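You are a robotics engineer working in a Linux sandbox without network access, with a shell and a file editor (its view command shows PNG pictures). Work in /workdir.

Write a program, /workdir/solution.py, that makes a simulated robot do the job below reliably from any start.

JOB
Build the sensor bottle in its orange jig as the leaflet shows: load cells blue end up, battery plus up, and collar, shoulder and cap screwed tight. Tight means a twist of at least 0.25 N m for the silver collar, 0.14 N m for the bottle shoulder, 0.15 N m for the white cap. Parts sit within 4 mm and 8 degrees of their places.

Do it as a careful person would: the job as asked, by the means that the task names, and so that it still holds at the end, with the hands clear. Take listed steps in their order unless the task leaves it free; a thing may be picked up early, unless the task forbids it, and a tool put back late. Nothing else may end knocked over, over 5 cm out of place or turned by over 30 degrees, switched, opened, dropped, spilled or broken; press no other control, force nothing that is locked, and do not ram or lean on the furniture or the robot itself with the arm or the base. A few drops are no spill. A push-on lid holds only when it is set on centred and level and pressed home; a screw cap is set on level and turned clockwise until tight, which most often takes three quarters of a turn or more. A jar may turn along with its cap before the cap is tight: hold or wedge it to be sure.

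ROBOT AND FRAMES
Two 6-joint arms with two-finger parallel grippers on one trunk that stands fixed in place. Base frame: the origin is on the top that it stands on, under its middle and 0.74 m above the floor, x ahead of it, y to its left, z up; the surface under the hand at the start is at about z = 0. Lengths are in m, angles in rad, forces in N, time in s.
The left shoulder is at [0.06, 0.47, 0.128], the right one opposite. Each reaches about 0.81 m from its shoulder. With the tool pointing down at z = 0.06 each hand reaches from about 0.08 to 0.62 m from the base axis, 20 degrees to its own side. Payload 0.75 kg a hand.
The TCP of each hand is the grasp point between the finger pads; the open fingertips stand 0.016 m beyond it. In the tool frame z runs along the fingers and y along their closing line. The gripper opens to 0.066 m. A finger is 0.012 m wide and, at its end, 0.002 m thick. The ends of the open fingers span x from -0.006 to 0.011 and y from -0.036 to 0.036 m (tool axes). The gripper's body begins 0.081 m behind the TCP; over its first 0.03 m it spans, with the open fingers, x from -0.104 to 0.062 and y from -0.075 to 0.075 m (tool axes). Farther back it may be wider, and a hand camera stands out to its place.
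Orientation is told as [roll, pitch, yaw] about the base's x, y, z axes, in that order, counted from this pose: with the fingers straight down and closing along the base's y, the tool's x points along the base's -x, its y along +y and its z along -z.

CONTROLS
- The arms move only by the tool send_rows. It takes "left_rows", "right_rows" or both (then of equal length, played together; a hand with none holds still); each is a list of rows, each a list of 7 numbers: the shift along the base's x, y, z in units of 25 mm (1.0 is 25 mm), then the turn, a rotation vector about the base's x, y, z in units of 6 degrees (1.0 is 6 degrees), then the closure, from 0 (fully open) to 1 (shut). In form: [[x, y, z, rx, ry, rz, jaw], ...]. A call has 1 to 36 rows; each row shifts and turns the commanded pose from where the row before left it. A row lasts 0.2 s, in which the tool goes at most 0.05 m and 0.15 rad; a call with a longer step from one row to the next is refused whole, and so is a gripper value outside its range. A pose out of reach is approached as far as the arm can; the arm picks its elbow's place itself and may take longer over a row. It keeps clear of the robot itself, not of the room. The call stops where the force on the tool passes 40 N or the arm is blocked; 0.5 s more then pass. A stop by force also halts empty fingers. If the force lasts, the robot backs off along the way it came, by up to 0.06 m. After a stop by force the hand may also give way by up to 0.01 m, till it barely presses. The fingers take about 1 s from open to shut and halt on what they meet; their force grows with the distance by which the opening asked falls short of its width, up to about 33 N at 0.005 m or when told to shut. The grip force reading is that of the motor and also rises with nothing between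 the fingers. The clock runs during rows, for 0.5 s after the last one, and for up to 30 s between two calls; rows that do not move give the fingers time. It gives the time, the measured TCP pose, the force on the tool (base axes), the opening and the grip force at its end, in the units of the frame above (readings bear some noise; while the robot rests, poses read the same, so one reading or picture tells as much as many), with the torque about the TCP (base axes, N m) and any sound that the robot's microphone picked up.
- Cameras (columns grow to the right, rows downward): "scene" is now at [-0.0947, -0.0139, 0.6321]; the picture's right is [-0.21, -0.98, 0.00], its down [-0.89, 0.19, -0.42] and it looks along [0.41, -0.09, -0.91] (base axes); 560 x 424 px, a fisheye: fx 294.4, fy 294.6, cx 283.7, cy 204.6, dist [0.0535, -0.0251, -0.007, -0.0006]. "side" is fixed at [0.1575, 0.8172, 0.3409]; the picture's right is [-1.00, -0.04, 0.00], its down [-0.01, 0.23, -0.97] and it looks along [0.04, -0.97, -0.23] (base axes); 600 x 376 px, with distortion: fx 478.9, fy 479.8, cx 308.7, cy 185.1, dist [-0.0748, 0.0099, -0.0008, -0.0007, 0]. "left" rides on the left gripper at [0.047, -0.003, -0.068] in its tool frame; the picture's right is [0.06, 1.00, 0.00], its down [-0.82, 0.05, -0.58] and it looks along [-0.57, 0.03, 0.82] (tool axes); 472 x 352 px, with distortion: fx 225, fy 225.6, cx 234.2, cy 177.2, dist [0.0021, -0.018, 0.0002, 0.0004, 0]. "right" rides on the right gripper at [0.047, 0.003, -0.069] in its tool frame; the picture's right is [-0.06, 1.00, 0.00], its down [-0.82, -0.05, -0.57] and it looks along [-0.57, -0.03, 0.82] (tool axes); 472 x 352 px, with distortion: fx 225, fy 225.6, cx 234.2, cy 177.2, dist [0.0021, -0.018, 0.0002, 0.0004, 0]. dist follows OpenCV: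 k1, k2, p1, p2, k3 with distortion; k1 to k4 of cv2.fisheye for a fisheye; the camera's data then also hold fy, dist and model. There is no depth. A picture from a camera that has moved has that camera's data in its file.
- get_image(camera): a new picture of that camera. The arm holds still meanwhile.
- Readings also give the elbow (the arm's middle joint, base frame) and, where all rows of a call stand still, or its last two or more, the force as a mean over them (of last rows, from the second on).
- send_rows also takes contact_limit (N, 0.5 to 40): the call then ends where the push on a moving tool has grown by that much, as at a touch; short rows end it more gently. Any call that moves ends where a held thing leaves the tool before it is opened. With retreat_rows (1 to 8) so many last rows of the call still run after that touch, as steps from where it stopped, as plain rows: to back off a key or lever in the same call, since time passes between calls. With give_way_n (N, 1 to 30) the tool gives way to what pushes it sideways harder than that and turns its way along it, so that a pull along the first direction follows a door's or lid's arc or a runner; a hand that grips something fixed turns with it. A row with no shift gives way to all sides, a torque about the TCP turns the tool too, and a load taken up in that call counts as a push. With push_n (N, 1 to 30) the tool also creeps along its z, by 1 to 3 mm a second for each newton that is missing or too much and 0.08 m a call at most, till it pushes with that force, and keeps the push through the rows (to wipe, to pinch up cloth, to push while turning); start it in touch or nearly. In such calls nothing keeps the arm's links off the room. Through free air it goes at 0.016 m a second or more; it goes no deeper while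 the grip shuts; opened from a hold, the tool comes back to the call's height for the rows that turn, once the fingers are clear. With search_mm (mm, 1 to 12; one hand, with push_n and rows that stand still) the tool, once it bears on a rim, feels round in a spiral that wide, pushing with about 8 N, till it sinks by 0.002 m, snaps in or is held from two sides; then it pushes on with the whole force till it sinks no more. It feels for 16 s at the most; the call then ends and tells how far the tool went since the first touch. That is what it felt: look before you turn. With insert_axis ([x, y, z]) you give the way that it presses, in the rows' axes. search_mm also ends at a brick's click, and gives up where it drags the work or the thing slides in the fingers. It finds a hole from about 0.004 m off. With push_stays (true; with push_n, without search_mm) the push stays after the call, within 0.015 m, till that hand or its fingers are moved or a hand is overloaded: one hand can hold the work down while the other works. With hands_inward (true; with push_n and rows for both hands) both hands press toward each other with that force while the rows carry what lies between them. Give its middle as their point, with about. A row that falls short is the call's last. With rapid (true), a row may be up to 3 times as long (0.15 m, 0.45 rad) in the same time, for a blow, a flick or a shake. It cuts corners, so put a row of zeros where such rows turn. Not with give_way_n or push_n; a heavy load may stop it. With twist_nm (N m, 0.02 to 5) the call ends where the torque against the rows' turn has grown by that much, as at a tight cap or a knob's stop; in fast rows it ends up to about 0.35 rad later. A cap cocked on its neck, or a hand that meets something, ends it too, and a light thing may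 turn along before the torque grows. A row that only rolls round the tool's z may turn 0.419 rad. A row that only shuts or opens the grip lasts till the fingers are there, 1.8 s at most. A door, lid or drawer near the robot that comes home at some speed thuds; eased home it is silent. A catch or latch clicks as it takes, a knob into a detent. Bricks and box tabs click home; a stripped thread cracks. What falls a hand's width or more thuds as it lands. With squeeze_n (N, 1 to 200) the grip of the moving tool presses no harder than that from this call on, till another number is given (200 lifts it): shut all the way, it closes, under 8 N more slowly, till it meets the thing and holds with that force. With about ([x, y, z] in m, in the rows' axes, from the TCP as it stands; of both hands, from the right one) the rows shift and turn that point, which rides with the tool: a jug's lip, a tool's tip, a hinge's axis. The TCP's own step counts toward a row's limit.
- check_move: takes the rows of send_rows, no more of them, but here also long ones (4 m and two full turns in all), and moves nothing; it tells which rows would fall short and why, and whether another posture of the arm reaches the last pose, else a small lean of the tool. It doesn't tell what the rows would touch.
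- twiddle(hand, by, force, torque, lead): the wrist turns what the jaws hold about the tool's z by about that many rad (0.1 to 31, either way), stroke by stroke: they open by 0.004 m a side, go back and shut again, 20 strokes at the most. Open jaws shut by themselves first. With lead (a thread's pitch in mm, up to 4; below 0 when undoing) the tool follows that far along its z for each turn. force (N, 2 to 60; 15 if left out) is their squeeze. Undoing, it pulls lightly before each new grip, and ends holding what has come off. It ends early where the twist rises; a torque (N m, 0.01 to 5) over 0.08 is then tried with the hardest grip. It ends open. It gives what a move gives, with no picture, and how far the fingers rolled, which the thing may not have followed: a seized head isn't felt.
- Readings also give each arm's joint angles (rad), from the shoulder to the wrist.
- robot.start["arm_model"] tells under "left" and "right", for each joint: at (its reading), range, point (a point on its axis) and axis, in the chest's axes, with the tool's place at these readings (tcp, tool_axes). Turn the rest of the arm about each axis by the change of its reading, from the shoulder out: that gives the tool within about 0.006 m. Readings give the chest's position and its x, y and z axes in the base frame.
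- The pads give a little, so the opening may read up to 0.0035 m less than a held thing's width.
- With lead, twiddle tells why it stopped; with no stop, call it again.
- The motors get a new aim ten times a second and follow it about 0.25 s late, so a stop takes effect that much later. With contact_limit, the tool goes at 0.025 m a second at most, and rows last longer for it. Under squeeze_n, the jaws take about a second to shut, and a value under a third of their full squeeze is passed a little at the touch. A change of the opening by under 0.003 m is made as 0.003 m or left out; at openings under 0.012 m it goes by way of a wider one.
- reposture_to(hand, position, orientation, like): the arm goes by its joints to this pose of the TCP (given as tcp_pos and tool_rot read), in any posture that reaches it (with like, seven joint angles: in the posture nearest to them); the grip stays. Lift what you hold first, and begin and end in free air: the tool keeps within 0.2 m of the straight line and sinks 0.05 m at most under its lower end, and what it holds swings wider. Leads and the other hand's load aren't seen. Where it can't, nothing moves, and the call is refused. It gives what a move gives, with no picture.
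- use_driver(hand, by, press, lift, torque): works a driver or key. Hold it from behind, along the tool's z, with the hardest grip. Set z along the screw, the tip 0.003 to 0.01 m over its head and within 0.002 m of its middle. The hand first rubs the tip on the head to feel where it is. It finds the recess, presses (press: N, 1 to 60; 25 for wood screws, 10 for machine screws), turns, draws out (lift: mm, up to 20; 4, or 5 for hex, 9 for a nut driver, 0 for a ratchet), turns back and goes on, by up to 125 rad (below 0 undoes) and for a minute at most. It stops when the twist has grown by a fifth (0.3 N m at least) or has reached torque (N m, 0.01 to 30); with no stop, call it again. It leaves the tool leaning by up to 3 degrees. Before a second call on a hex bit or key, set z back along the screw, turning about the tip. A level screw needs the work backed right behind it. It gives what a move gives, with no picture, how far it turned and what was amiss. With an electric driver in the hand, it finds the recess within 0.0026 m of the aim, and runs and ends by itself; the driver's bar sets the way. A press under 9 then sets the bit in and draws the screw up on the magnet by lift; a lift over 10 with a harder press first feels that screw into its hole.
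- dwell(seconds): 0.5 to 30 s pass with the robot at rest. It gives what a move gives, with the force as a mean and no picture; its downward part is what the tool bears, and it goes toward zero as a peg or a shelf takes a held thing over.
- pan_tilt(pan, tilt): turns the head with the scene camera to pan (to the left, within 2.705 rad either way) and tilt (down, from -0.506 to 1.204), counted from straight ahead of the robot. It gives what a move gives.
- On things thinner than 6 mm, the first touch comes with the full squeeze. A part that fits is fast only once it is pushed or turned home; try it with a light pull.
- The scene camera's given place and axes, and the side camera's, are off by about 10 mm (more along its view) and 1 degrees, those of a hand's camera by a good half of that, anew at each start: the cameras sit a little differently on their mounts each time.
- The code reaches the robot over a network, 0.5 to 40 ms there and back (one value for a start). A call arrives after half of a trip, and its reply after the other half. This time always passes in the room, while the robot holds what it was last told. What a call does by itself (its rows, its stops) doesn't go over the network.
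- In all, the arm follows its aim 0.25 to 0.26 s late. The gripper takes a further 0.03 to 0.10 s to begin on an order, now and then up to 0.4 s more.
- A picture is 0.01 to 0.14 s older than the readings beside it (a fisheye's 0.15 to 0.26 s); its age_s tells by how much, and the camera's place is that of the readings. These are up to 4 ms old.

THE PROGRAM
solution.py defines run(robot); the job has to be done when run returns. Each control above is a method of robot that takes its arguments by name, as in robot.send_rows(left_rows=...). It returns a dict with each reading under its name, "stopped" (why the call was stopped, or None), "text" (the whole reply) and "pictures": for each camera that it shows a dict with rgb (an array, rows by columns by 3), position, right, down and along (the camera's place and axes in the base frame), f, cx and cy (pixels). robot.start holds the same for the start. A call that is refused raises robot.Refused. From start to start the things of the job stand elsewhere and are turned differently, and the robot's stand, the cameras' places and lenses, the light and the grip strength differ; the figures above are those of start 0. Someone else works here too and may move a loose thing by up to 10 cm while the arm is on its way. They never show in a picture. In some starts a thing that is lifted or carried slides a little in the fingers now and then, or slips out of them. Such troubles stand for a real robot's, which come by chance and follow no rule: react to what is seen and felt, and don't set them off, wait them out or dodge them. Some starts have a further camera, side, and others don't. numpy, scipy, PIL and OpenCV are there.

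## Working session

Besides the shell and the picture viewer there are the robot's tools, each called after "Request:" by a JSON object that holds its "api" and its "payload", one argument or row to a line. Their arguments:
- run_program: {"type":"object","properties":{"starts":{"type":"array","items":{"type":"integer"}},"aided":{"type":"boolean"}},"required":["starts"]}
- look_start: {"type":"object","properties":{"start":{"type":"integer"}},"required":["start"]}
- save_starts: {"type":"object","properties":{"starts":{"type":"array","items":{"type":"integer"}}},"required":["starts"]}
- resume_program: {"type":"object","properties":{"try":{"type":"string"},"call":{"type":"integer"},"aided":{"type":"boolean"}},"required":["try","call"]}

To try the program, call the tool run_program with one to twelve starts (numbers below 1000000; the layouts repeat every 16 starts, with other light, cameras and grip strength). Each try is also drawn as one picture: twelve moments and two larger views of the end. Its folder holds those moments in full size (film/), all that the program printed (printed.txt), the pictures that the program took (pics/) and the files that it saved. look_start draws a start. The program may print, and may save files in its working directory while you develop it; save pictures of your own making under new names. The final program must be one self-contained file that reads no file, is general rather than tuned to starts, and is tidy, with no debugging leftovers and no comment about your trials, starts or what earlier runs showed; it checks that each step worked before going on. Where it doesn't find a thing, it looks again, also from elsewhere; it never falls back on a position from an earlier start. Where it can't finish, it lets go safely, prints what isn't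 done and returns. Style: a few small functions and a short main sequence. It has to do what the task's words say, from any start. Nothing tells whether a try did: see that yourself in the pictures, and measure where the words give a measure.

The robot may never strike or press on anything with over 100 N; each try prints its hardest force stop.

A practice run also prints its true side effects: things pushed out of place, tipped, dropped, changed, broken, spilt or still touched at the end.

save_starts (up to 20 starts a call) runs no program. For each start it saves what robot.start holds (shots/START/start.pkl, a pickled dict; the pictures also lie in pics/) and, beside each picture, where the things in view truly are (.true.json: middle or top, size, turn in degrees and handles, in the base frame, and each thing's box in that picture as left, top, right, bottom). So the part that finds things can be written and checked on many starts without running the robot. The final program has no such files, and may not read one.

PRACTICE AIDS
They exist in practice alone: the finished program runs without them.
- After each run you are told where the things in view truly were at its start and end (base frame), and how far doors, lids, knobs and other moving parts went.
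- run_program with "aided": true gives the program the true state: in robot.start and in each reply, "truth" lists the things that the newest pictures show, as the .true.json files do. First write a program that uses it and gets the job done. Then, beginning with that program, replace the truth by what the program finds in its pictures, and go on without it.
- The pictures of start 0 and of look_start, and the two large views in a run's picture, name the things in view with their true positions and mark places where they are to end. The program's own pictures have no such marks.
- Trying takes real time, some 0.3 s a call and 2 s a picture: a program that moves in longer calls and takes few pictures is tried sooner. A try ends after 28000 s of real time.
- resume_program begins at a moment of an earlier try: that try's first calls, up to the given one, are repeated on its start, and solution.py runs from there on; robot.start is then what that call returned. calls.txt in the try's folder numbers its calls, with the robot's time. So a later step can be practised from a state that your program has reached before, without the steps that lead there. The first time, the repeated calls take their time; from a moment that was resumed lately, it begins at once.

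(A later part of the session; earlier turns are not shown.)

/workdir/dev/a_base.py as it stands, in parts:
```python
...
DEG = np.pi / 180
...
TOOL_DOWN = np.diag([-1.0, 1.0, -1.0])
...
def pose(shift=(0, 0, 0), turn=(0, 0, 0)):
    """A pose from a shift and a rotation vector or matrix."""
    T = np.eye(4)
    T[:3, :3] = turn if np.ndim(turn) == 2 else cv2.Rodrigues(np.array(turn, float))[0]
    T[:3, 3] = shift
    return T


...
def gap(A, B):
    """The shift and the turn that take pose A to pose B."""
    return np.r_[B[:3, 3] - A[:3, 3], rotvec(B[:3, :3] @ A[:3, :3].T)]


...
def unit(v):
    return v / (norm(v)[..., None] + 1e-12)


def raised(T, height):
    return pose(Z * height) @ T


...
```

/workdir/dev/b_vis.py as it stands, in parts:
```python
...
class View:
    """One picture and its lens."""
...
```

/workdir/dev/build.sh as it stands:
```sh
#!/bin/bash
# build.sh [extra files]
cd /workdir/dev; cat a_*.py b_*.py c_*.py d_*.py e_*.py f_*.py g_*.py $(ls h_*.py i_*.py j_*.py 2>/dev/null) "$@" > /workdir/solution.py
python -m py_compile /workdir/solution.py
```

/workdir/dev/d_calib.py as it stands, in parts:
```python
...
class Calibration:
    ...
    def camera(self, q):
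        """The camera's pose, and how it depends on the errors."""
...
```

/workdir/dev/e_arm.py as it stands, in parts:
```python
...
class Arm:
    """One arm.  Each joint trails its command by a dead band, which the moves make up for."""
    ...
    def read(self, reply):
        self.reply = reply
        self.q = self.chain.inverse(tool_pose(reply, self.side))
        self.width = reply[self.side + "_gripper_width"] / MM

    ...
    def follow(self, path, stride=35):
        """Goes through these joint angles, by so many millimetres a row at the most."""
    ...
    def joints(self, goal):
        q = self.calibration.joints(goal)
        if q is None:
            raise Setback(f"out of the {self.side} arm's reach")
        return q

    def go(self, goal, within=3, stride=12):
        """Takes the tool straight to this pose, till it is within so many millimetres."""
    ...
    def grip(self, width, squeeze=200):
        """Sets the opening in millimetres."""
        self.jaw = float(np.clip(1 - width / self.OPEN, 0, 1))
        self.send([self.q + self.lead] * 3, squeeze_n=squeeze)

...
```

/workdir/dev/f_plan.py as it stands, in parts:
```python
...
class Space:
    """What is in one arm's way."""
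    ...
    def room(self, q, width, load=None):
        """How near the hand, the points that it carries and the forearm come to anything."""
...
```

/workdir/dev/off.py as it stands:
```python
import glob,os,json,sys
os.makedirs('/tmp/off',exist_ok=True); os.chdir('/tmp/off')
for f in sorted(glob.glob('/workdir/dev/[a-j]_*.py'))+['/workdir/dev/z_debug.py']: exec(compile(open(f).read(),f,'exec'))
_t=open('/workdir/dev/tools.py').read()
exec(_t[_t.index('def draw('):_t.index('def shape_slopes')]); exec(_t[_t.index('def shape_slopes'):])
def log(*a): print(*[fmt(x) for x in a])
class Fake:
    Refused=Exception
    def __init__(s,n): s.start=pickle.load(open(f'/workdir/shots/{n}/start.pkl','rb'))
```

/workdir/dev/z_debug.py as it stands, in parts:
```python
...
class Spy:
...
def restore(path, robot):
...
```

View /tmp/m.png

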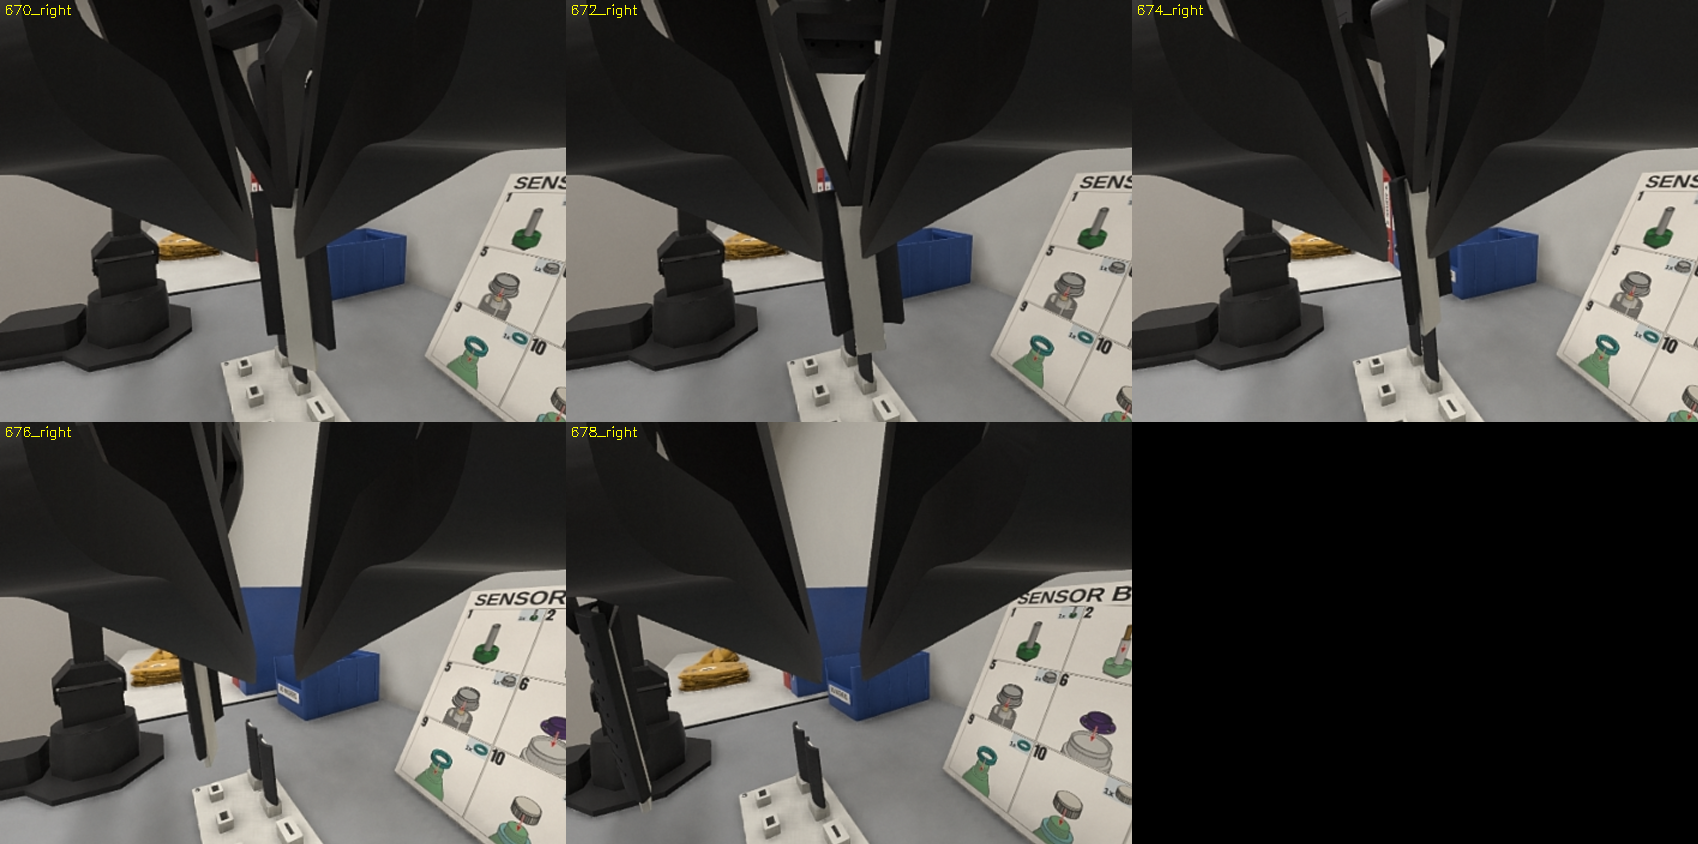

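```bash
cd /workdir; cat > dev/t3.py <<'EOF'

def run(robot):
    robot = Spy(robot)
    bench = restore("/workdir/runs/018_start0/state_pad_in3.pkl", robot)
    left, right = bench.arms
    for a in bench.arms: a.read(robot.robot.start); a.lead = np.zeros(6)
    left.jaw = 1.0
    right.grip(66)
    P = np.array([0.17, 0.05, 0.19])
    left.go(raised(left.tool, 0.1))
    left.go(pose(P) @ pose(turn=TOOL_DOWN) @ pose([0, 0, -0.095]))
    L = []; Q = left.q.copy()
    for tilt, h in ((50, 0.03),):
        R = pose(turn=Z * 75 * DEG) @ pose(turn=-Y * tilt * DEG) @ pose(turn=TOOL_DOWN)
        sight = right.told_mount[:3, 3] + 0.155 * unit(np.array([-0.45, 0, 1]))
        right.follow([right.joints(pose(P + Z * h) @ R @ pose(-sight))])
        for yaw in range(-160, 161, 20):
            q = Q.copy(); q[5] = yaw * DEG
            if min(Space(bench, left).room(x, 6) for x in np.linspace(left.q, q, 20)) < 0.008: log("skip", yaw); continue
            left.follow([q])
            p = robot.get_image(camera="right")["pictures"]["right"]
            L.append((p, right.calibration.camera(right.q)[0], left.tool))
            pickle.dump(L, open("L.pkl", "wb"))
    R = pose(turn=Z * 75 * DEG) @ pose(turn=-Y * 50 * DEG) @ pose(turn=TOOL_DOWN)
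EOF
cat > /tmp/p.py <<'EOF'
exec(open('/workdir/dev/off.py').read())
bench=restore("/workdir/runs/018_start0/state_pad_in3.pkl",None); left,right=bench.arms
P = np.array([0.17, 0.05, 0.19]); Q=left.joints(pose(P) @ pose(turn=TOOL_DOWN) @ pose([0, 0, -0.095]))
for tilt in (50,60,70,80,90):
  for flip in (0,1):
   for d in (0.14,0.17):
    R = pose(turn=Z * 75 * DEG) @ pose(turn=-Y * tilt * DEG) @ pose(turn=TOOL_DOWN)@pose(turn=Z*np.pi*flip)
    sight = right.told_mount[:3, 3] + d * unit(np.array([-0.45, 0, 1]))
    right.q=right.calibration.joints(pose(P + Z * 0.03) @ R @ pose(-sight))
    if right.q is None: continue
    sp=Space(bench,left)
    print(tilt,flip,d,np.round(right.q,2),[round(sp.room(np.r_[Q[:5],y*DEG],6)*1000) for y in range(-160,161,40)])
EOF
python /tmp/p.py
```

```text
50 0 0.14 [ 1.4 -0.1  1.9 -0.1  0.5  0.1] [-6, -7, -6, -6, -6, -6, -5, -7, -4]
50 0 0.17 [ 1.4 -0.2  1.9 -0.1  0.5  0.2] [-5, -4, -6, -5, -6, -1, -3, -3, -2]
50 1 0.14 [ 1.4 -0.1  1.8 -0.1  0.6 -3. ] [-5, -6, -6, -6, -6, -4, -7, -6, -6]
50 1 0.17 [ 1.4 -0.1  1.7 -0.1  0.6 -3. ] [-7, -7, -6, -7, -6, -5, -6, -5, -7]
60 0 0.14 [ 1.4 -0.2  2.  -0.3  0.2  0.4] [-4, -6, -5, -6, -4, -7, -2, -2, -2]
60 0 0.17 [ 1.4 -0.3  2.1 -0.4  0.2  0.4] [1, 21, -1, -5, -3, -4, 12, 6, 26]
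60 1 0.14 [ 1.4 -0.1  1.9 -0.3  0.3 -2.8] [1, 12, -4, -3, -2, -4, 4, 2, -6]
60 1 0.17 [ 1.4 -0.2  1.9 -0.3  0.3 -2.8] [-4, 5, -5, -6, -6, -6, -5, 4, 11]
70 0 0.14 [ 1.4 -0.2  2.2 -2.4  0.1  2.4] [8, 20, 0, -1, -5, 1, 13, 7, 25]
70 0 0.17 [ 1.4 -0.2  2.3 -2.4  0.1  2.4] [30, 30, 17, 13, 11, 20, 30, 30, 30]
70 1 0.14 [ 1.4 -0.2  2.1 -1.8  0.1 -1.3] [25, 30, 18, 18, 15, 20, 29, 22, 18]
70 1 0.17 [ 1.4 -0.3  2.1 -1.2  0.1 -1.9] [15, 30, 12, 10, 2, 16, 20, 28, 30]
80 0 0.14 [ 1.4 -0.1  2.3 -2.9  0.4  2.9] [30, 30, 25, 24, 21, 27, 30, 30, 30]
80 0 0.17 [ 1.4 -0.2  2.4 -2.9  0.5  2.9] [30, 30, 30, 30, 30, 30, 30, 30, 30]
80 1 0.14 [ 1.4 -0.1  2.2 -2.8  0.3 -0.3] [30, 30, 30, 30, 30, 30, 30, 30, 30]
80 1 0.17 [ 1.4 -0.2  2.3 -2.7  0.3 -0.4] [30, 30, 30, 30, 30, 30, 30, 30, 30]
90 0 0.14 [ 1.4 -0.   2.4 -3.   0.8  3. ] [30, 30, 30, 30, 30, 30, 30, 30, 30]
90 0 0.17 [ 1.4 -0.   2.5 -3.   0.8  3. ] [30, 30, 30, 30, 30, 30, 30, 30, 30]
90 1 0.14 [ 1.4 -0.1  2.3 -2.9  0.7 -0.2] [30, 30, 30, 30, 30, 30, 30, 30, 30]
90 1 0.17 [ 1.5 -0.2  2.4 -2.9  0.7 -0.2] [30, 30, 30, 30, 30, 30, 30, 30, 30]
```

```bash
cd /workdir; cat > dev/t3.py <<'EOF'

def run(robot):
    robot = Spy(robot)
    bench = restore("/workdir/runs/018_start0/state_pad_in3.pkl", robot)
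    left, right = bench.arms
    for a in bench.arms: a.read(robot.robot.start); a.lead = np.zeros(6)
    left.jaw = 1.0
    right.grip(66)
    P = np.array([0.17, 0.05, 0.19])
    left.go(raised(left.tool, 0.1))
    left.go(pose(P) @ pose(turn=TOOL_DOWN) @ pose([0, 0, -0.095]))
    L = []; Q = left.q.copy(); Q[5] = -160 * DEG
    left.follow([Q])
    R = pose(turn=Z * 75 * DEG) @ pose(turn=-Y * 74 * DEG) @ pose(turn=TOOL_DOWN)
    sight = right.told_mount[:3, 3] + 0.155 * unit(np.array([-0.4, 0, 1]))
    G = pose(P + Z * 0.025) @ R @ pose(-sight)
    step = gap(right.tool, G)
    right.read(robot.send_rows(right_rows=[[*(step / 24 / Arm.ROW), 0]] * 24))
    for yaw in range(-160, 161, 20):
        Q[5] = yaw * DEG
        left.follow([Q.copy()])
        p = robot.get_image(camera="right")["pictures"]["right"]
        L.append((p, View(p).T, left.tool))
        pickle.dump(L, open("L.pkl", "wb"))
EOF
dev/build.sh z_debug.py t0.py t3.py
```

```text
(no output)
```

Request:
{"api": "resume_program", "payload": {
  "try": "018_start0",
  "call": 607,
  "aided": false
}}

```text
start 0: the program ran to its end; ended at 771 s after 45 calls; force stops 0; side effects: sb pad3 is still touched; picture: runs/020_start0/film.png
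truly, at the start (base frame, m): load cell middle [0.225, 0.277, 0.038], turned 0.0 degrees; black grip pad middle [0.281, 0.277, 0.051], turned 180.0 degrees; load cell middle [0.225, 0.222, 0.038], turned 0.0 degrees; black grip pad middle [0.281, 0.222, 0.051], turned 180.0 degrees; load cell middle [0.225, 0.167, 0.038], turned 0.0 degrees; black grip pad middle [0.281, 0.167, 0.051], turned 180.0 degrees; load cell middle [0.225, 0.112, 0.038], turned 0.0 degrees; black grip pad middle [0.281, 0.112, 0.051], turned 180.0 degrees; brass weight middle [0.32, -0.125, 0.062], turned -90.0 degrees; purple sensor board middle [0.304, -0.31, 0.007], turned -175.0 degrees; yellow battery middle [0.205, -0.256, 0.011], turned 74.0 degrees; teal light ring middle [0.118, -0.112, 0.005], turned 55.0 degrees; silver collar middle [0.147, 0.007, 0.015], turned 7.0 degrees; bottle shoulder middle [0.362, -0.014, 0.025], turned 66.0 degrees; white cap middle [0.192, -0.125, 0.009], turned -129.0 degrees; bottle frame middle [0.255, -0.02, 0.066], turned -90.0 degrees
truly, at the end (base frame, m): load cell middle [0.238, -0.02, 0.058], turned 0.0 degrees; black grip pad middle [0.281, 0.277, 0.051], turned 180.0 degrees; load cell middle [0.255, -0.004, 0.058], turned -90.0 degrees; black grip pad middle [0.281, 0.222, 0.051], turned 180.0 degrees; load cell middle [0.271, -0.02, 0.058], turned 0.0 degrees; black grip pad middle [0.169, 0.042, 0.23], turned -7.0 degrees; load cell middle [0.255, -0.036, 0.058], turned 91.0 degrees; black grip pad middle [0.255, -0.046, 0.072], turned -89.0 degrees; purple sensor board middle [0.304, -0.31, 0.007], turned -175.0 degrees; yellow battery middle [0.205, -0.256, 0.011], turned 74.0 degrees; teal light ring middle [0.118, -0.112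, 0.005], turned 55.0 degrees; silver collar middle [0.147, 0.007, 0.015], turned 7.0 degrees; bottle shoulder middle [0.362, -0.014, 0.025], turned 66.0 degrees; white cap middle [0.192, -0.125, 0.009], turned -129.0 degrees; bottle frame middle [0.255, -0.02, 0.066], turned -90.0 degrees; bottle leaflet middle [0.543, -0.017, 0.133], turned -97.0 degrees
truly, parts that move: oscilloscope scale knob turns from 0 (shut) to 270 (open) degrees: 0 at the start, 0 to 0 on the way, 0 at the end
```

```bash
cd /workdir; python - <<'EOF'
import cv2,numpy as np,pickle
L=pickle.load(open('/workdir/runs/020_start0/L.pkl','rb'))
ims=[(255*(p['rgb'][::-1,::-1,::-1]/255)**0.7).astype(np.uint8)[130:320,190:290] for p,_,_ in L]
ims=[cv2.resize(i,None,fx=2,fy=2,interpolation=cv2.INTER_CUBIC) for i in ims]
cv2.imwrite('/tmp/m.png',np.vstack([np.hstack(ims[:8]),np.hstack(ims[8:16])]))
EOF
```

```text
(no output)
```

View /tmp/m.png

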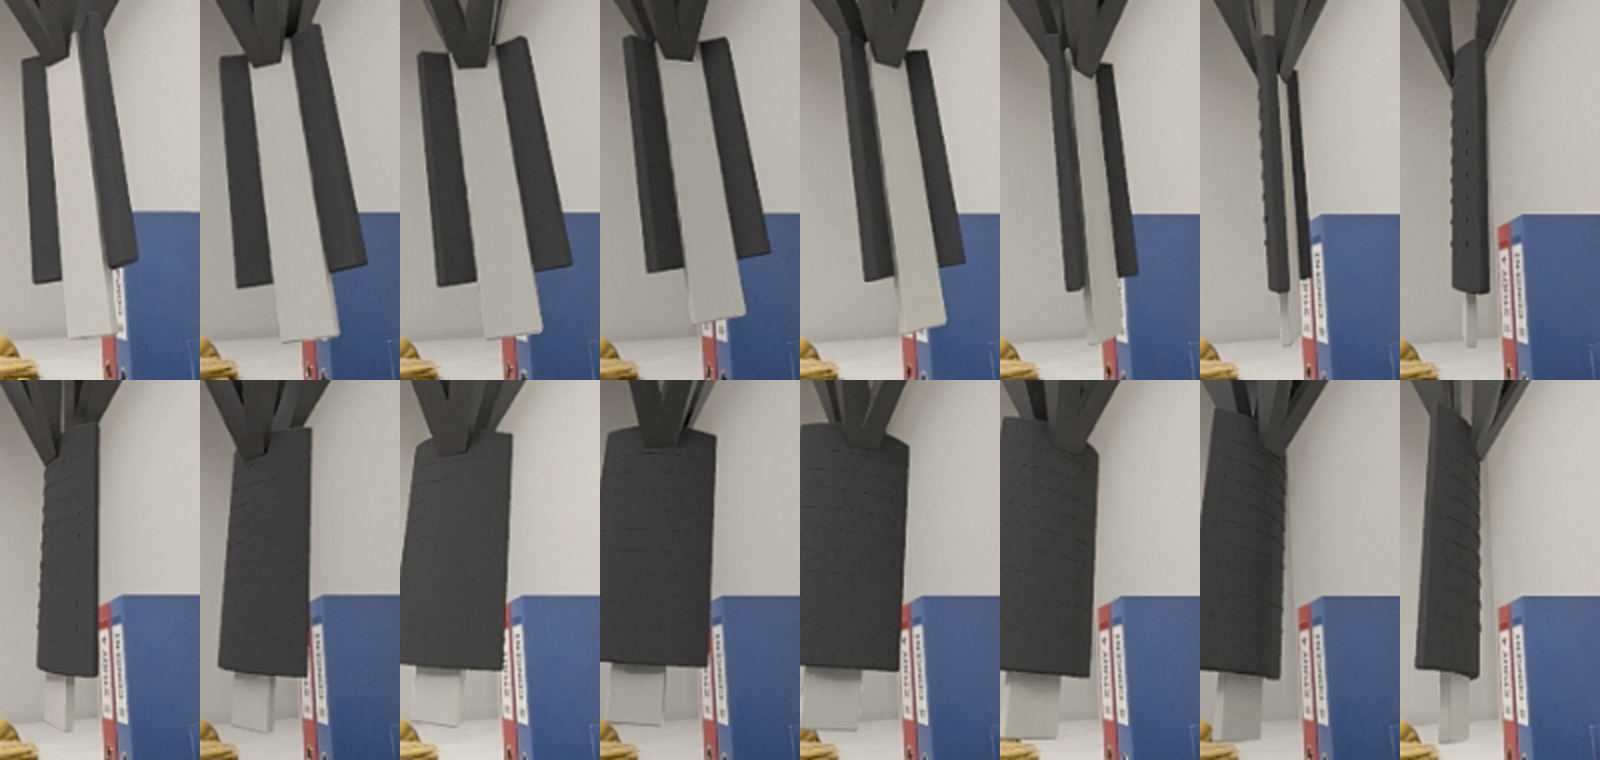

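```bash
cd /workdir/dev; wc -l *.py; cat a_base.py b_vis.py
```

```text
  141 a_base.py
  259 b_vis.py
   98 c_shapes.py
   19 crop.py
   92 d_calib.py
  134 e_arm.py
  103 f_plan.py
   28 fit_finger.py
   36 fit_finger2.py
   32 fit_jig.py
   47 fit_parts.py
   37 fit_rest.py
   30 fit_round.py
  216 g_job.py
   41 kin_an.py
   36 lib0.py
   15 mont.py
    9 off.py
   41 t0.py
   35 t1.py
   20 t2.py
   24 t3.py
   30 t_servo.py
   76 tools.py
   95 z_debug.py
 1694 total
"""Builds the sensor bottle in its jig with two arms.

Every part has a small 3D model.  The models are fitted to the edges in the hand cameras'
pictures, which tells where a part and its place truly are; the arms are then corrected
until the two line up.  Lengths are in metres, poses are 4 x 4 matrices.
"""
from functools import cache

import cv2
import numpy as np
from scipy.spatial import cKDTree
from scipy.spatial.transform import Rotation

MM = 0.001
DEG = np.pi / 180
X, Y, Z = np.eye(3)
TOOL_DOWN = np.diag([-1.0, 1.0, -1.0])


# ---------------------------------------------------------------- poses

def pose(shift=(0, 0, 0), turn=(0, 0, 0)):
    """A pose from a shift and a rotation vector or matrix."""
    T = np.eye(4)
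    T[:3, :3] = turn if np.ndim(turn) == 2 else cv2.Rodrigues(np.array(turn, float))[0]
    T[:3, 3] = shift
    return T


def inv(T):
    return pose(-T[:3, :3].T @ T[:3, 3], T[:3, :3].T)


def apply(T, points):
    return np.asarray(points) @ T[:3, :3].T + T[:3, 3]


def rotvec(R):
    return Rotation.from_matrix(R[:3, :3]).as_rotvec()


def gap(A, B):
    """The shift and the turn that take pose A to pose B."""
    return np.r_[B[:3, 3] - A[:3, 3], rotvec(B[:3, :3] @ A[:3, :3].T)]


def moved(T, step):
    """Pose T after a shift and a turn about its own origin."""
    return pose(T[:3, 3] + step[:3], pose(turn=step[3:])[:3, :3] @ T[:3, :3])


def norm(v):
    return np.linalg.norm(v, axis=-1)


def unit(v):
    return v / (norm(v)[..., None] + 1e-12)


def raised(T, height):
    return pose(Z * height) @ T


def angle_about(axis, a, b):
    """The turn about the axis that takes direction a toward direction b."""
    return np.arctan2(axis @ np.cross(a, b), a @ b - (a @ axis) * (b @ axis))


def tool_pose(reading, side):
    R = Rotation.from_euler("xyz", reading[side + "_tool_rot"]).as_matrix()
    return pose(reading[side + "_tcp_pos"], R @ TOOL_DOWN)


class Chain:
    """The kinematics of one arm."""

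    def __init__(self, start, side):
        model = start["arm_model"][side]
        used = [i for i, axis in enumerate(model["axis"]) if any(axis)]
        chest = np.array(start["chest position"])
        self.zero = np.array(model["at"])[used]
        self.range = np.array(model["range"])[used]
        self.points = np.array(model["point"])[used] + chest
        self.axes = unit(np.array(model["axis"])[used])
        R = Rotation.from_matrix(np.array(model["tool_axes"]).T).as_matrix()
        self.tool = pose(model["tcp"] + chest, R)
        self.shoulder = self.points[1]

    def links(self, q):
        """How the links have moved from where the model tells them."""
        T, result = np.eye(4), []
        for axis, point, angle in zip(self.axes, self.points, q - self.zero):
            link = pose(turn=axis * angle)
            link[:3, 3] = point - link[:3, :3] @ point
            T = T @ link
            result.append(T)
        return np.array(result)

    def forward(self, q):
        return self.links(q)[-1] @ self.tool

    def joint_axes(self, q):
        """A point on each joint's axis, and its direction."""
        links = self.links(q)
        return (np.einsum("nij,nj->ni", links[:, :3, :3], self.points) + links[:, :3, 3],
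                np.einsum("nij,nj->ni", links[:, :3, :3], self.axes))

    def jacobian(self, q, point):
        """How each joint shifts this point of the tool, and turns the tool."""
        points, axes = self.joint_axes(q)
        return np.c_[np.cross(axes, point - points), axes].T

    def inverse(self, goal, forward=None, rounds=3):
        """The joint angles at which forward() gives this pose of the tool, or None."""
        aim = goal
        for _ in range(rounds - 1):
            q = self.ideal_inverse(aim)
            if q is None:
                return None
            aim = goal @ inv((forward or self.forward)(q)) @ aim
        return self.ideal_inverse(aim)

    def ideal_inverse(self, goal):
        def turned(*joints):
            return np.linalg.multi_dot([np.eye(3)] + [pose(turn=axes[i] * turns[i])[:3, :3] for i in joints])

        axes, turns, z = self.axes, np.zeros(6), self.tool[:3, 2]
        shoulder, elbow, wrist = self.points[[1, 2, 4]]
        whole = goal @ inv(self.tool)
        upper, fore, reach = elbow - shoulder, wrist - elbow, apply(whole, wrist) - shoulder
        bend = (reach @ reach - upper @ upper - fore @ fore) / (2 * norm(upper) * norm(fore))
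        if abs(bend) >= 1:
            return None
        turns[0] = angle_about(axes[0], wrist - shoulder, reach)
        turns[2] = np.arccos(bend) - angle_about(axes[2], upper, fore)
        turns[1] = angle_about(axes[1], upper + turned(2) @ fore, reach @ turned(0))
        rest = turned(0, 1, 2).T @ whole[:3, :3]
        turns[3] = angle_about(axes[3], z, rest @ z)
        turns[4] = angle_about(axes[4], z, rest @ z @ turned(3))
        turns[5] = angle_about(axes[5], axes[4], rest @ axes[4] @ turned(3, 4))
        return (self.zero + turns + np.pi) % (2 * np.pi) - np.pi


# ---------------------------------------------------------------- fitting models to pictures

COLOURS = {
    "table": (130, 130, 130), "orange": (180, 88, 35), "green": (40, 125, 50),
    "hole": (12, 25, 12), "black": (32, 32, 32), "blue": (50, 85, 165),
    "white": (195, 192, 185), "brass": (150, 105, 25), "purple": (68, 32, 95),
    "yellow": (190, 150, 30), "teal": (40, 135, 135), "metal": (135, 135, 135),
    "finger": (32, 32, 32),
}
STUFF = {name: i for i, name in enumerate(COLOURS)}


def tint(rgb):
    """Brightness (as a logarithm) and two hue values that hardly change with the light."""
    rgb = np.asarray(rgb, np.float32)
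    r, g, b = rgb[..., 0], rgb[..., 1], rgb[..., 2]
    total = r + g + b + 60
    return np.stack([0.25 * np.log(total), (r - g) / total, (r + g - 2 * b) / total / 1.7], -1)


TINTS = tint(list(COLOURS.values()))


class Mesh:
    """Triangles with a material each, and the edges between them."""

    def __init__(self, faces):
        tris = [(f[0], f[i], f[i + 1], STUFF[m]) for f, m in faces for i in range(1, len(f) - 1)]
        corners = np.array([t[:3] for t in tris], float) * MM
        normals = np.cross(corners[:, 1] - corners[:, 0], corners[:, 2] - corners[:, 0])
        keep = norm(normals) > 1e-12
        self.corners, self.normals = corners[keep], unit(normals[keep] * 1e6)
        self.stuff = np.array([t[3] for t in tris])[keep]
        sides = {}
        for i, tri in enumerate(np.round(self.corners, 6).tolist()):
            for a, b in ((0, 1), (1, 2), (2, 0)):
                sides.setdefault(tuple(sorted((tuple(tri[a]), tuple(tri[b])))), []).append(i)
        self.edges = np.array(list(sides))
        self.beside = np.array([(f[0], f[-1]) for f in sides.values()])
        a, b = self.beside.T
        self.sharp = ((a == b) | (self.stuff[a] != self.stuff[b])
                      | (np.sum(self.normals[a] * self.normals[b], 1) < 0.8))

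    def cloud(self, spacing):
        """Points all over the surface, about so many millimetres apart."""
        a, b, c = self.corners.transpose(1, 0, 2)
        share = np.cumsum(norm(np.cross(b - a, c - a))) / (spacing * MM) ** 2 / 2
        chosen = np.searchsorted(share, np.arange(0.5, share[-1]))
        weights = np.random.default_rng(0).dirichlet([0.7] * 3, len(chosen))
        return np.einsum("ij,ijk->ik", weights, self.corners[chosen])


class Body:
    """A mesh at a pose in the camera's frame.  With a covariance, the pose is to be fitted."""

    def __init__(self, mesh, T, cov=None):
        self.mesh, self.T, self.prior, self.cov = mesh, T, T, cov
        self.match, self.count, self.doubt = 0.0, 0, cov


class View:
    """One picture and its lens."""

    def __init__(self, picture):
        self.rgb = picture["rgb"].astype(np.float32)
        self.focal = np.array([picture["f"], picture["fy"]])
        self.centre = np.array([picture["cx"], picture["cy"]])
        self.dist = np.array(picture["dist"], float)
        self.fisheye = picture["model"] == "fisheye"
        axes = np.array([picture["right"], picture["down"], picture["along"]]).T
        self.T = pose(picture["position"], Rotation.from_matrix(axes).as_matrix())
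        pixels = self.rgb[::4, ::4].reshape(-1, 3)
        grey = pixels[(np.ptp(pixels, axis=1) < 0.25 * pixels.max(1)) & (pixels.max(1) > 75)]
        if len(grey) > 200:
            self.rgb *= (135 / np.median(grey, axis=0)).astype(np.float32)
        self.tint = tint(self.rgb)

    def project(self, points):
        """Pixels of points given in the camera's frame."""
        xy = points[..., :2] / np.maximum(points[..., 2:], 1e-3)
        r2 = np.sum(xy ** 2, -1, keepdims=True)
        if self.fisheye:
            r = np.sqrt(r2) + 1e-9
            t = np.arctan(r)
            xy = xy * t * (1 + sum(k * t ** (2 * i + 2) for i, k in enumerate(self.dist))) / r
        else:
            k1, k2, p1, p2, k3 = self.dist
            r2 = np.minimum(r2, 2.5)
            p = np.array([p2, p1])
            xy = xy * (1 + k1 * r2 + k2 * r2 ** 2 + k3 * r2 ** 3 + 2 * (xy @ p)[..., None]) + r2 * p
        return xy * self.focal + self.centre

    def ray(self, pixels):
        """Directions (z = 1) of pixels in the camera's frame."""
        pixels = np.asarray(pixels, float)
        xy = (pixels - self.centre) / self.focal
        for _ in range(25):
            rays = np.concatenate([xy, np.ones_like(xy[..., :1])], -1)
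            xy = xy + (pixels - self.project(rays)) / self.focal
        return rays

    def inside(self, pixels, margin=3):
        size = np.array(self.rgb.shape[1::-1])
        return np.all((pixels > margin) & (pixels < size - 1 - margin), -1)


def first_hits(rays, corners):
    """For each ray (z = 1), the index of the nearest triangle that it meets (or -1), and its depth."""
    a, b, c = corners.transpose(1, 0, 2)
    sides = np.stack([np.cross(b, c), np.cross(c, a), np.cross(a, b)])
    sides /= np.sum(a * sides[0], 1)[:, None] + 1e-30
    flat = corners[..., :2] / np.maximum(corners[..., 2:], 1e-4)
    low, high = flat.min(1), flat.max(1)
    hits, depths = np.full(len(rays), -1), np.full(len(rays), np.inf)
    for batch in np.array_split(np.argsort(rays[:, 0]), len(rays) // 100 + 1):
        near = np.flatnonzero(np.all((high >= rays[batch, :2].min(0, initial=9))
                                     & (low <= rays[batch, :2].max(0, initial=-9)), 1))
        if len(near):
            weights = sides[:, near] @ rays[batch].T
            nearness = np.where(weights.min(0) >= 0, weights.sum(0), 0)
            hits[batch] = np.where(nearness.max(0) > 0, near[nearness.argmax(0)], -1)
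            depths[batch] = 1 / (nearness.max(0) + 1e-9)
    return hits, depths


def outline(view, bodies, spacing=2.5):
    """For each body: points and directions of its visible edges, and the materials beside them."""
    corners = [apply(b.T, b.mesh.corners) for b in bodies]
    front = [np.sum(c[:, 0] * (b.mesh.normals @ b.T[:3, :3].T), 1) < 0 for b, c in zip(bodies, corners)]
    shown = np.flatnonzero(np.concatenate(front))
    scene = np.concatenate(corners)[shown]
    stuff = np.concatenate([b.mesh.stuff for b in bodies])
    result = []
    for body, facing in zip(bodies, front):
        if body.cov is None:
            result.append(None)
            continue
        f = facing[body.mesh.beside]
        chosen = (f[:, 0] != f[:, 1]) | (body.mesh.sharp & f.any(1))
        ends = body.mesh.edges[chosen]
        pixels = view.project(apply(body.T, ends))
        total = np.r_[0, np.cumsum(np.minimum(norm(pixels[:, 1] - pixels[:, 0]), 400))]
        marks = np.arange(spacing / 2, total[-1], spacing)
        edge = np.searchsorted(total, marks) - 1
        along = ends[edge, 1] - ends[edge, 0]
        points = ends[edge, 0] + along * ((marks - total[edge]) / np.diff(total)[edge])[:, None]
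        seen = apply(body.T, points)
        rays = seen / np.maximum(seen[:, 2:], 1e-3)
        keep = (seen[:, 2] > 0.02) & (norm(rays[:, :2]) < 1.6) & view.inside(view.project(seen))
        points, along, rays = points[keep], unit(along[keep]), rays[keep]
        across = unit(np.cross(rays, along @ body.T[:3, :3].T) * [1, 1, 0]) * 2e-4
        hits, depths = first_hits(np.r_[rays - across, rays + across], scene)
        visible = depths.reshape(2, -1).max(0) > seen[keep, 2] - 0.3 * MM
        sides = np.where(hits < 0, STUFF["table"], stuff[shown[hits]]).reshape(2, -1).T
        result.append((points[visible], along[visible], sides[visible]))
    return result


def edge_normals(view, T, points, along):
    seen = apply(T, points)
    pixels = view.project(seen)
    tangent = unit(view.project(seen + 1e-4 * along @ T[:3, :3].T) - pixels)
    return seen, pixels, np.c_[-tangent[:, 1], tangent[:, 0]]


def edge_evidence(view, pixels, normals, sides, reach):
    """Along each normal: offsets, the picture's contrast there, and how it suits the materials."""
    offsets = np.arange(-reach - 0.5, reach + 0.6, 0.5)
    line = pixels[:, None] + offsets[:, None] * normals[:, None]
    tangent = np.c_[normals[:, 1], -normals[:, 0]][:, None]
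    grids = [(line + k * tangent).astype(np.float32) for k in (-1, 0, 1)]
    rgb = sum(cv2.remap(view.rgb, g, None, cv2.INTER_CUBIC, borderMode=cv2.BORDER_REPLICATE)
              for g in grids) / 3
    contrast = norm(rgb[:, 2:] - rgb[:, :-2])
    tints = tint(np.maximum(rgb, 0))
    wide = np.pad(tints, ((0, 0), (1, 1), (0, 0)), "edge")
    change = wide[:, 4:] - wide[:, :-4]
    expected = TINTS[sides[:, 1]] - TINTS[sides[:, 0]]
    size = norm(expected)[:, None]
    known = np.sum(change * expected[:, None], 2) / (size + 1e-6)
    suits = np.clip(known / (0.3 * size + 0.01), 0, 1) * np.clip(known / (norm(change) + 1e-6), 0, 1)
    shading = np.abs(change[..., 0])
    blind = 0.5 * np.clip(shading / 0.06, 0, 1) * (shading / (norm(change) + 1e-6)) ** 4
    return offsets[1:-1], contrast, np.where(size > 0.07, suits, blind)


def pose_slopes(view, T, seen, pixels, normals):
    """How far each edge moves along its normal for a shift and turn of the body."""
    shift = np.stack([np.sum((view.project(seen + 1e-5 * e) - pixels) * normals, 1) / 1e-5
                      for e in np.eye(3)], 1)
    return np.c_[shift, np.cross(seen - T[:3, 3], shift)]


def slide_into_place(view, body, edges, reach):
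    """Coarse fit: the shift across the picture, then each other likely change, that suits best."""
    def score(shifts):
        index = np.clip(np.round((shifts - offsets[0]) * 2).astype(int), 0, len(offsets) - 1)
        return suits[np.arange(len(points)), index].mean(1)

    points, along, sides = (e[::1 + len(e) // 400] for e in edges)
    seen, pixels, normals = edge_normals(view, body.T, points, along)
    offsets, _, suits = edge_evidence(view, pixels, normals, sides, int(reach * 1.5))
    suits = cv2.blur(cv2.dilate(suits.astype(np.float32), np.ones((1, 3))), (5, 1))
    grid = np.mgrid[-reach:reach + 1, -reach:reach + 1].reshape(2, -1).T
    shift = grid[np.argmax(score(grid @ normals.T) * (1 - 0.15 * (norm(grid) / reach) ** 2))]
    slopes = pose_slopes(view, body.T, seen, pixels, normals)
    lhs = slopes.T @ slopes / len(points) * 4 + np.linalg.inv(body.cov)
    step = np.linalg.solve(lhs, slopes.T @ (normals @ shift) / len(points) * 4)
    root = np.linalg.cholesky(body.cov)
    for mode in np.linalg.svd(slopes @ root, full_matrices=False)[2] @ root.T:
        sizes = np.linspace(-1, 1, 31) * min(3, reach / np.abs(slopes @ mode).max())
        step += mode * sizes[np.argmax(score((step + sizes[:, None] * mode) @ slopes.T) - 0.002 * sizes ** 2)]
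    body.T = moved(body.T, step)


def nearest_edges(view, pixels, normals, sides, reach):
    """The offset of the best edge near each point, and how far it is to be trusted."""
    offsets, contrast, suits = edge_evidence(view, pixels, normals, sides, int(reach + 1))
    mid = contrast[:, 1:-1]
    peak = (mid >= contrast[:, :-2]) & (mid > contrast[:, 2:])
    worth = peak * suits[:, 1:-1] * np.clip(mid / 14, 0, 1)
    best = (worth * np.exp(-0.5 * (offsets[1:-1] / (0.7 * reach)) ** 2)).argmax(1)
    rows = np.arange(len(best))
    a, b, c = (contrast[rows, best + k] for k in range(3))
    fine = np.clip(0.25 * (a - c) / (a - 2 * b + c - 1e-6), -0.25, 0.25)
    return offsets[best + 1] + fine, worth[rows, best]


def refine(view, body, edges, reach):
    """One round of the fine fit.  All edges between the same two materials may be a little off alike."""
    points, along, sides = edges
    seen, pixels, normals = edge_normals(view, body.T, points, along)
    found, worth = nearest_edges(view, pixels, normals, sides, reach)
    pairs = sides.min(1) * len(STUFF) + sides.max(1)
    blur = (pairs[:, None] == np.unique(pairs)) * np.sign(sides[:, :1] - sides[:, 1:]) * 0.2
    slopes = np.c_[pose_slopes(view, body.T, seen, pixels, normals), blur]
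    stiff, (back, step) = np.eye(slopes.shape[1]), np.zeros((2, slopes.shape[1]))
    stiff[:6, :6], back[:6] = np.linalg.inv(body.cov), gap(body.T, body.prior)
    for width in (1.5 * reach, reach, 0.7 * reach, 0.7 * reach):
        weight = worth * np.clip(1 - ((found - slopes @ step) / width) ** 2, 0, 1) ** 2
        lhs = slopes.T * weight @ slopes + stiff
        step = np.linalg.solve(lhs, slopes.T @ (weight * found) + stiff @ back)
    body.T = moved(body.T, step[:6])
    clear = norm(TINTS[sides[:, 1]] - TINTS[sides[:, 0]]) > 0.07
    clear = clear if clear.sum() > 0.25 * len(clear) else ~clear
    good = (np.abs(found - slopes @ step) < 1.0) & (worth > 0.15)
    body.match, body.count, body.doubt = good[clear].mean(), int(good.sum()), np.linalg.inv(lhs)[:6, :6]


def fit(view, bodies, reach=12):
    """Fits the poses of all bodies that have a covariance; the others only hide things."""
    for stage in ((0,), (5, 4, 3), (2.5, 2, 1.5), (1.5, 1.5))[0 if reach else 1:]:
        for body, edges in zip(bodies, outline(view, bodies)):
            if edges is None or len(edges[0]) < 12:
                continue
            for width in stage:
                refine(view, body, edges, width) if width else slide_into_place(view, body, edges, reach)
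```

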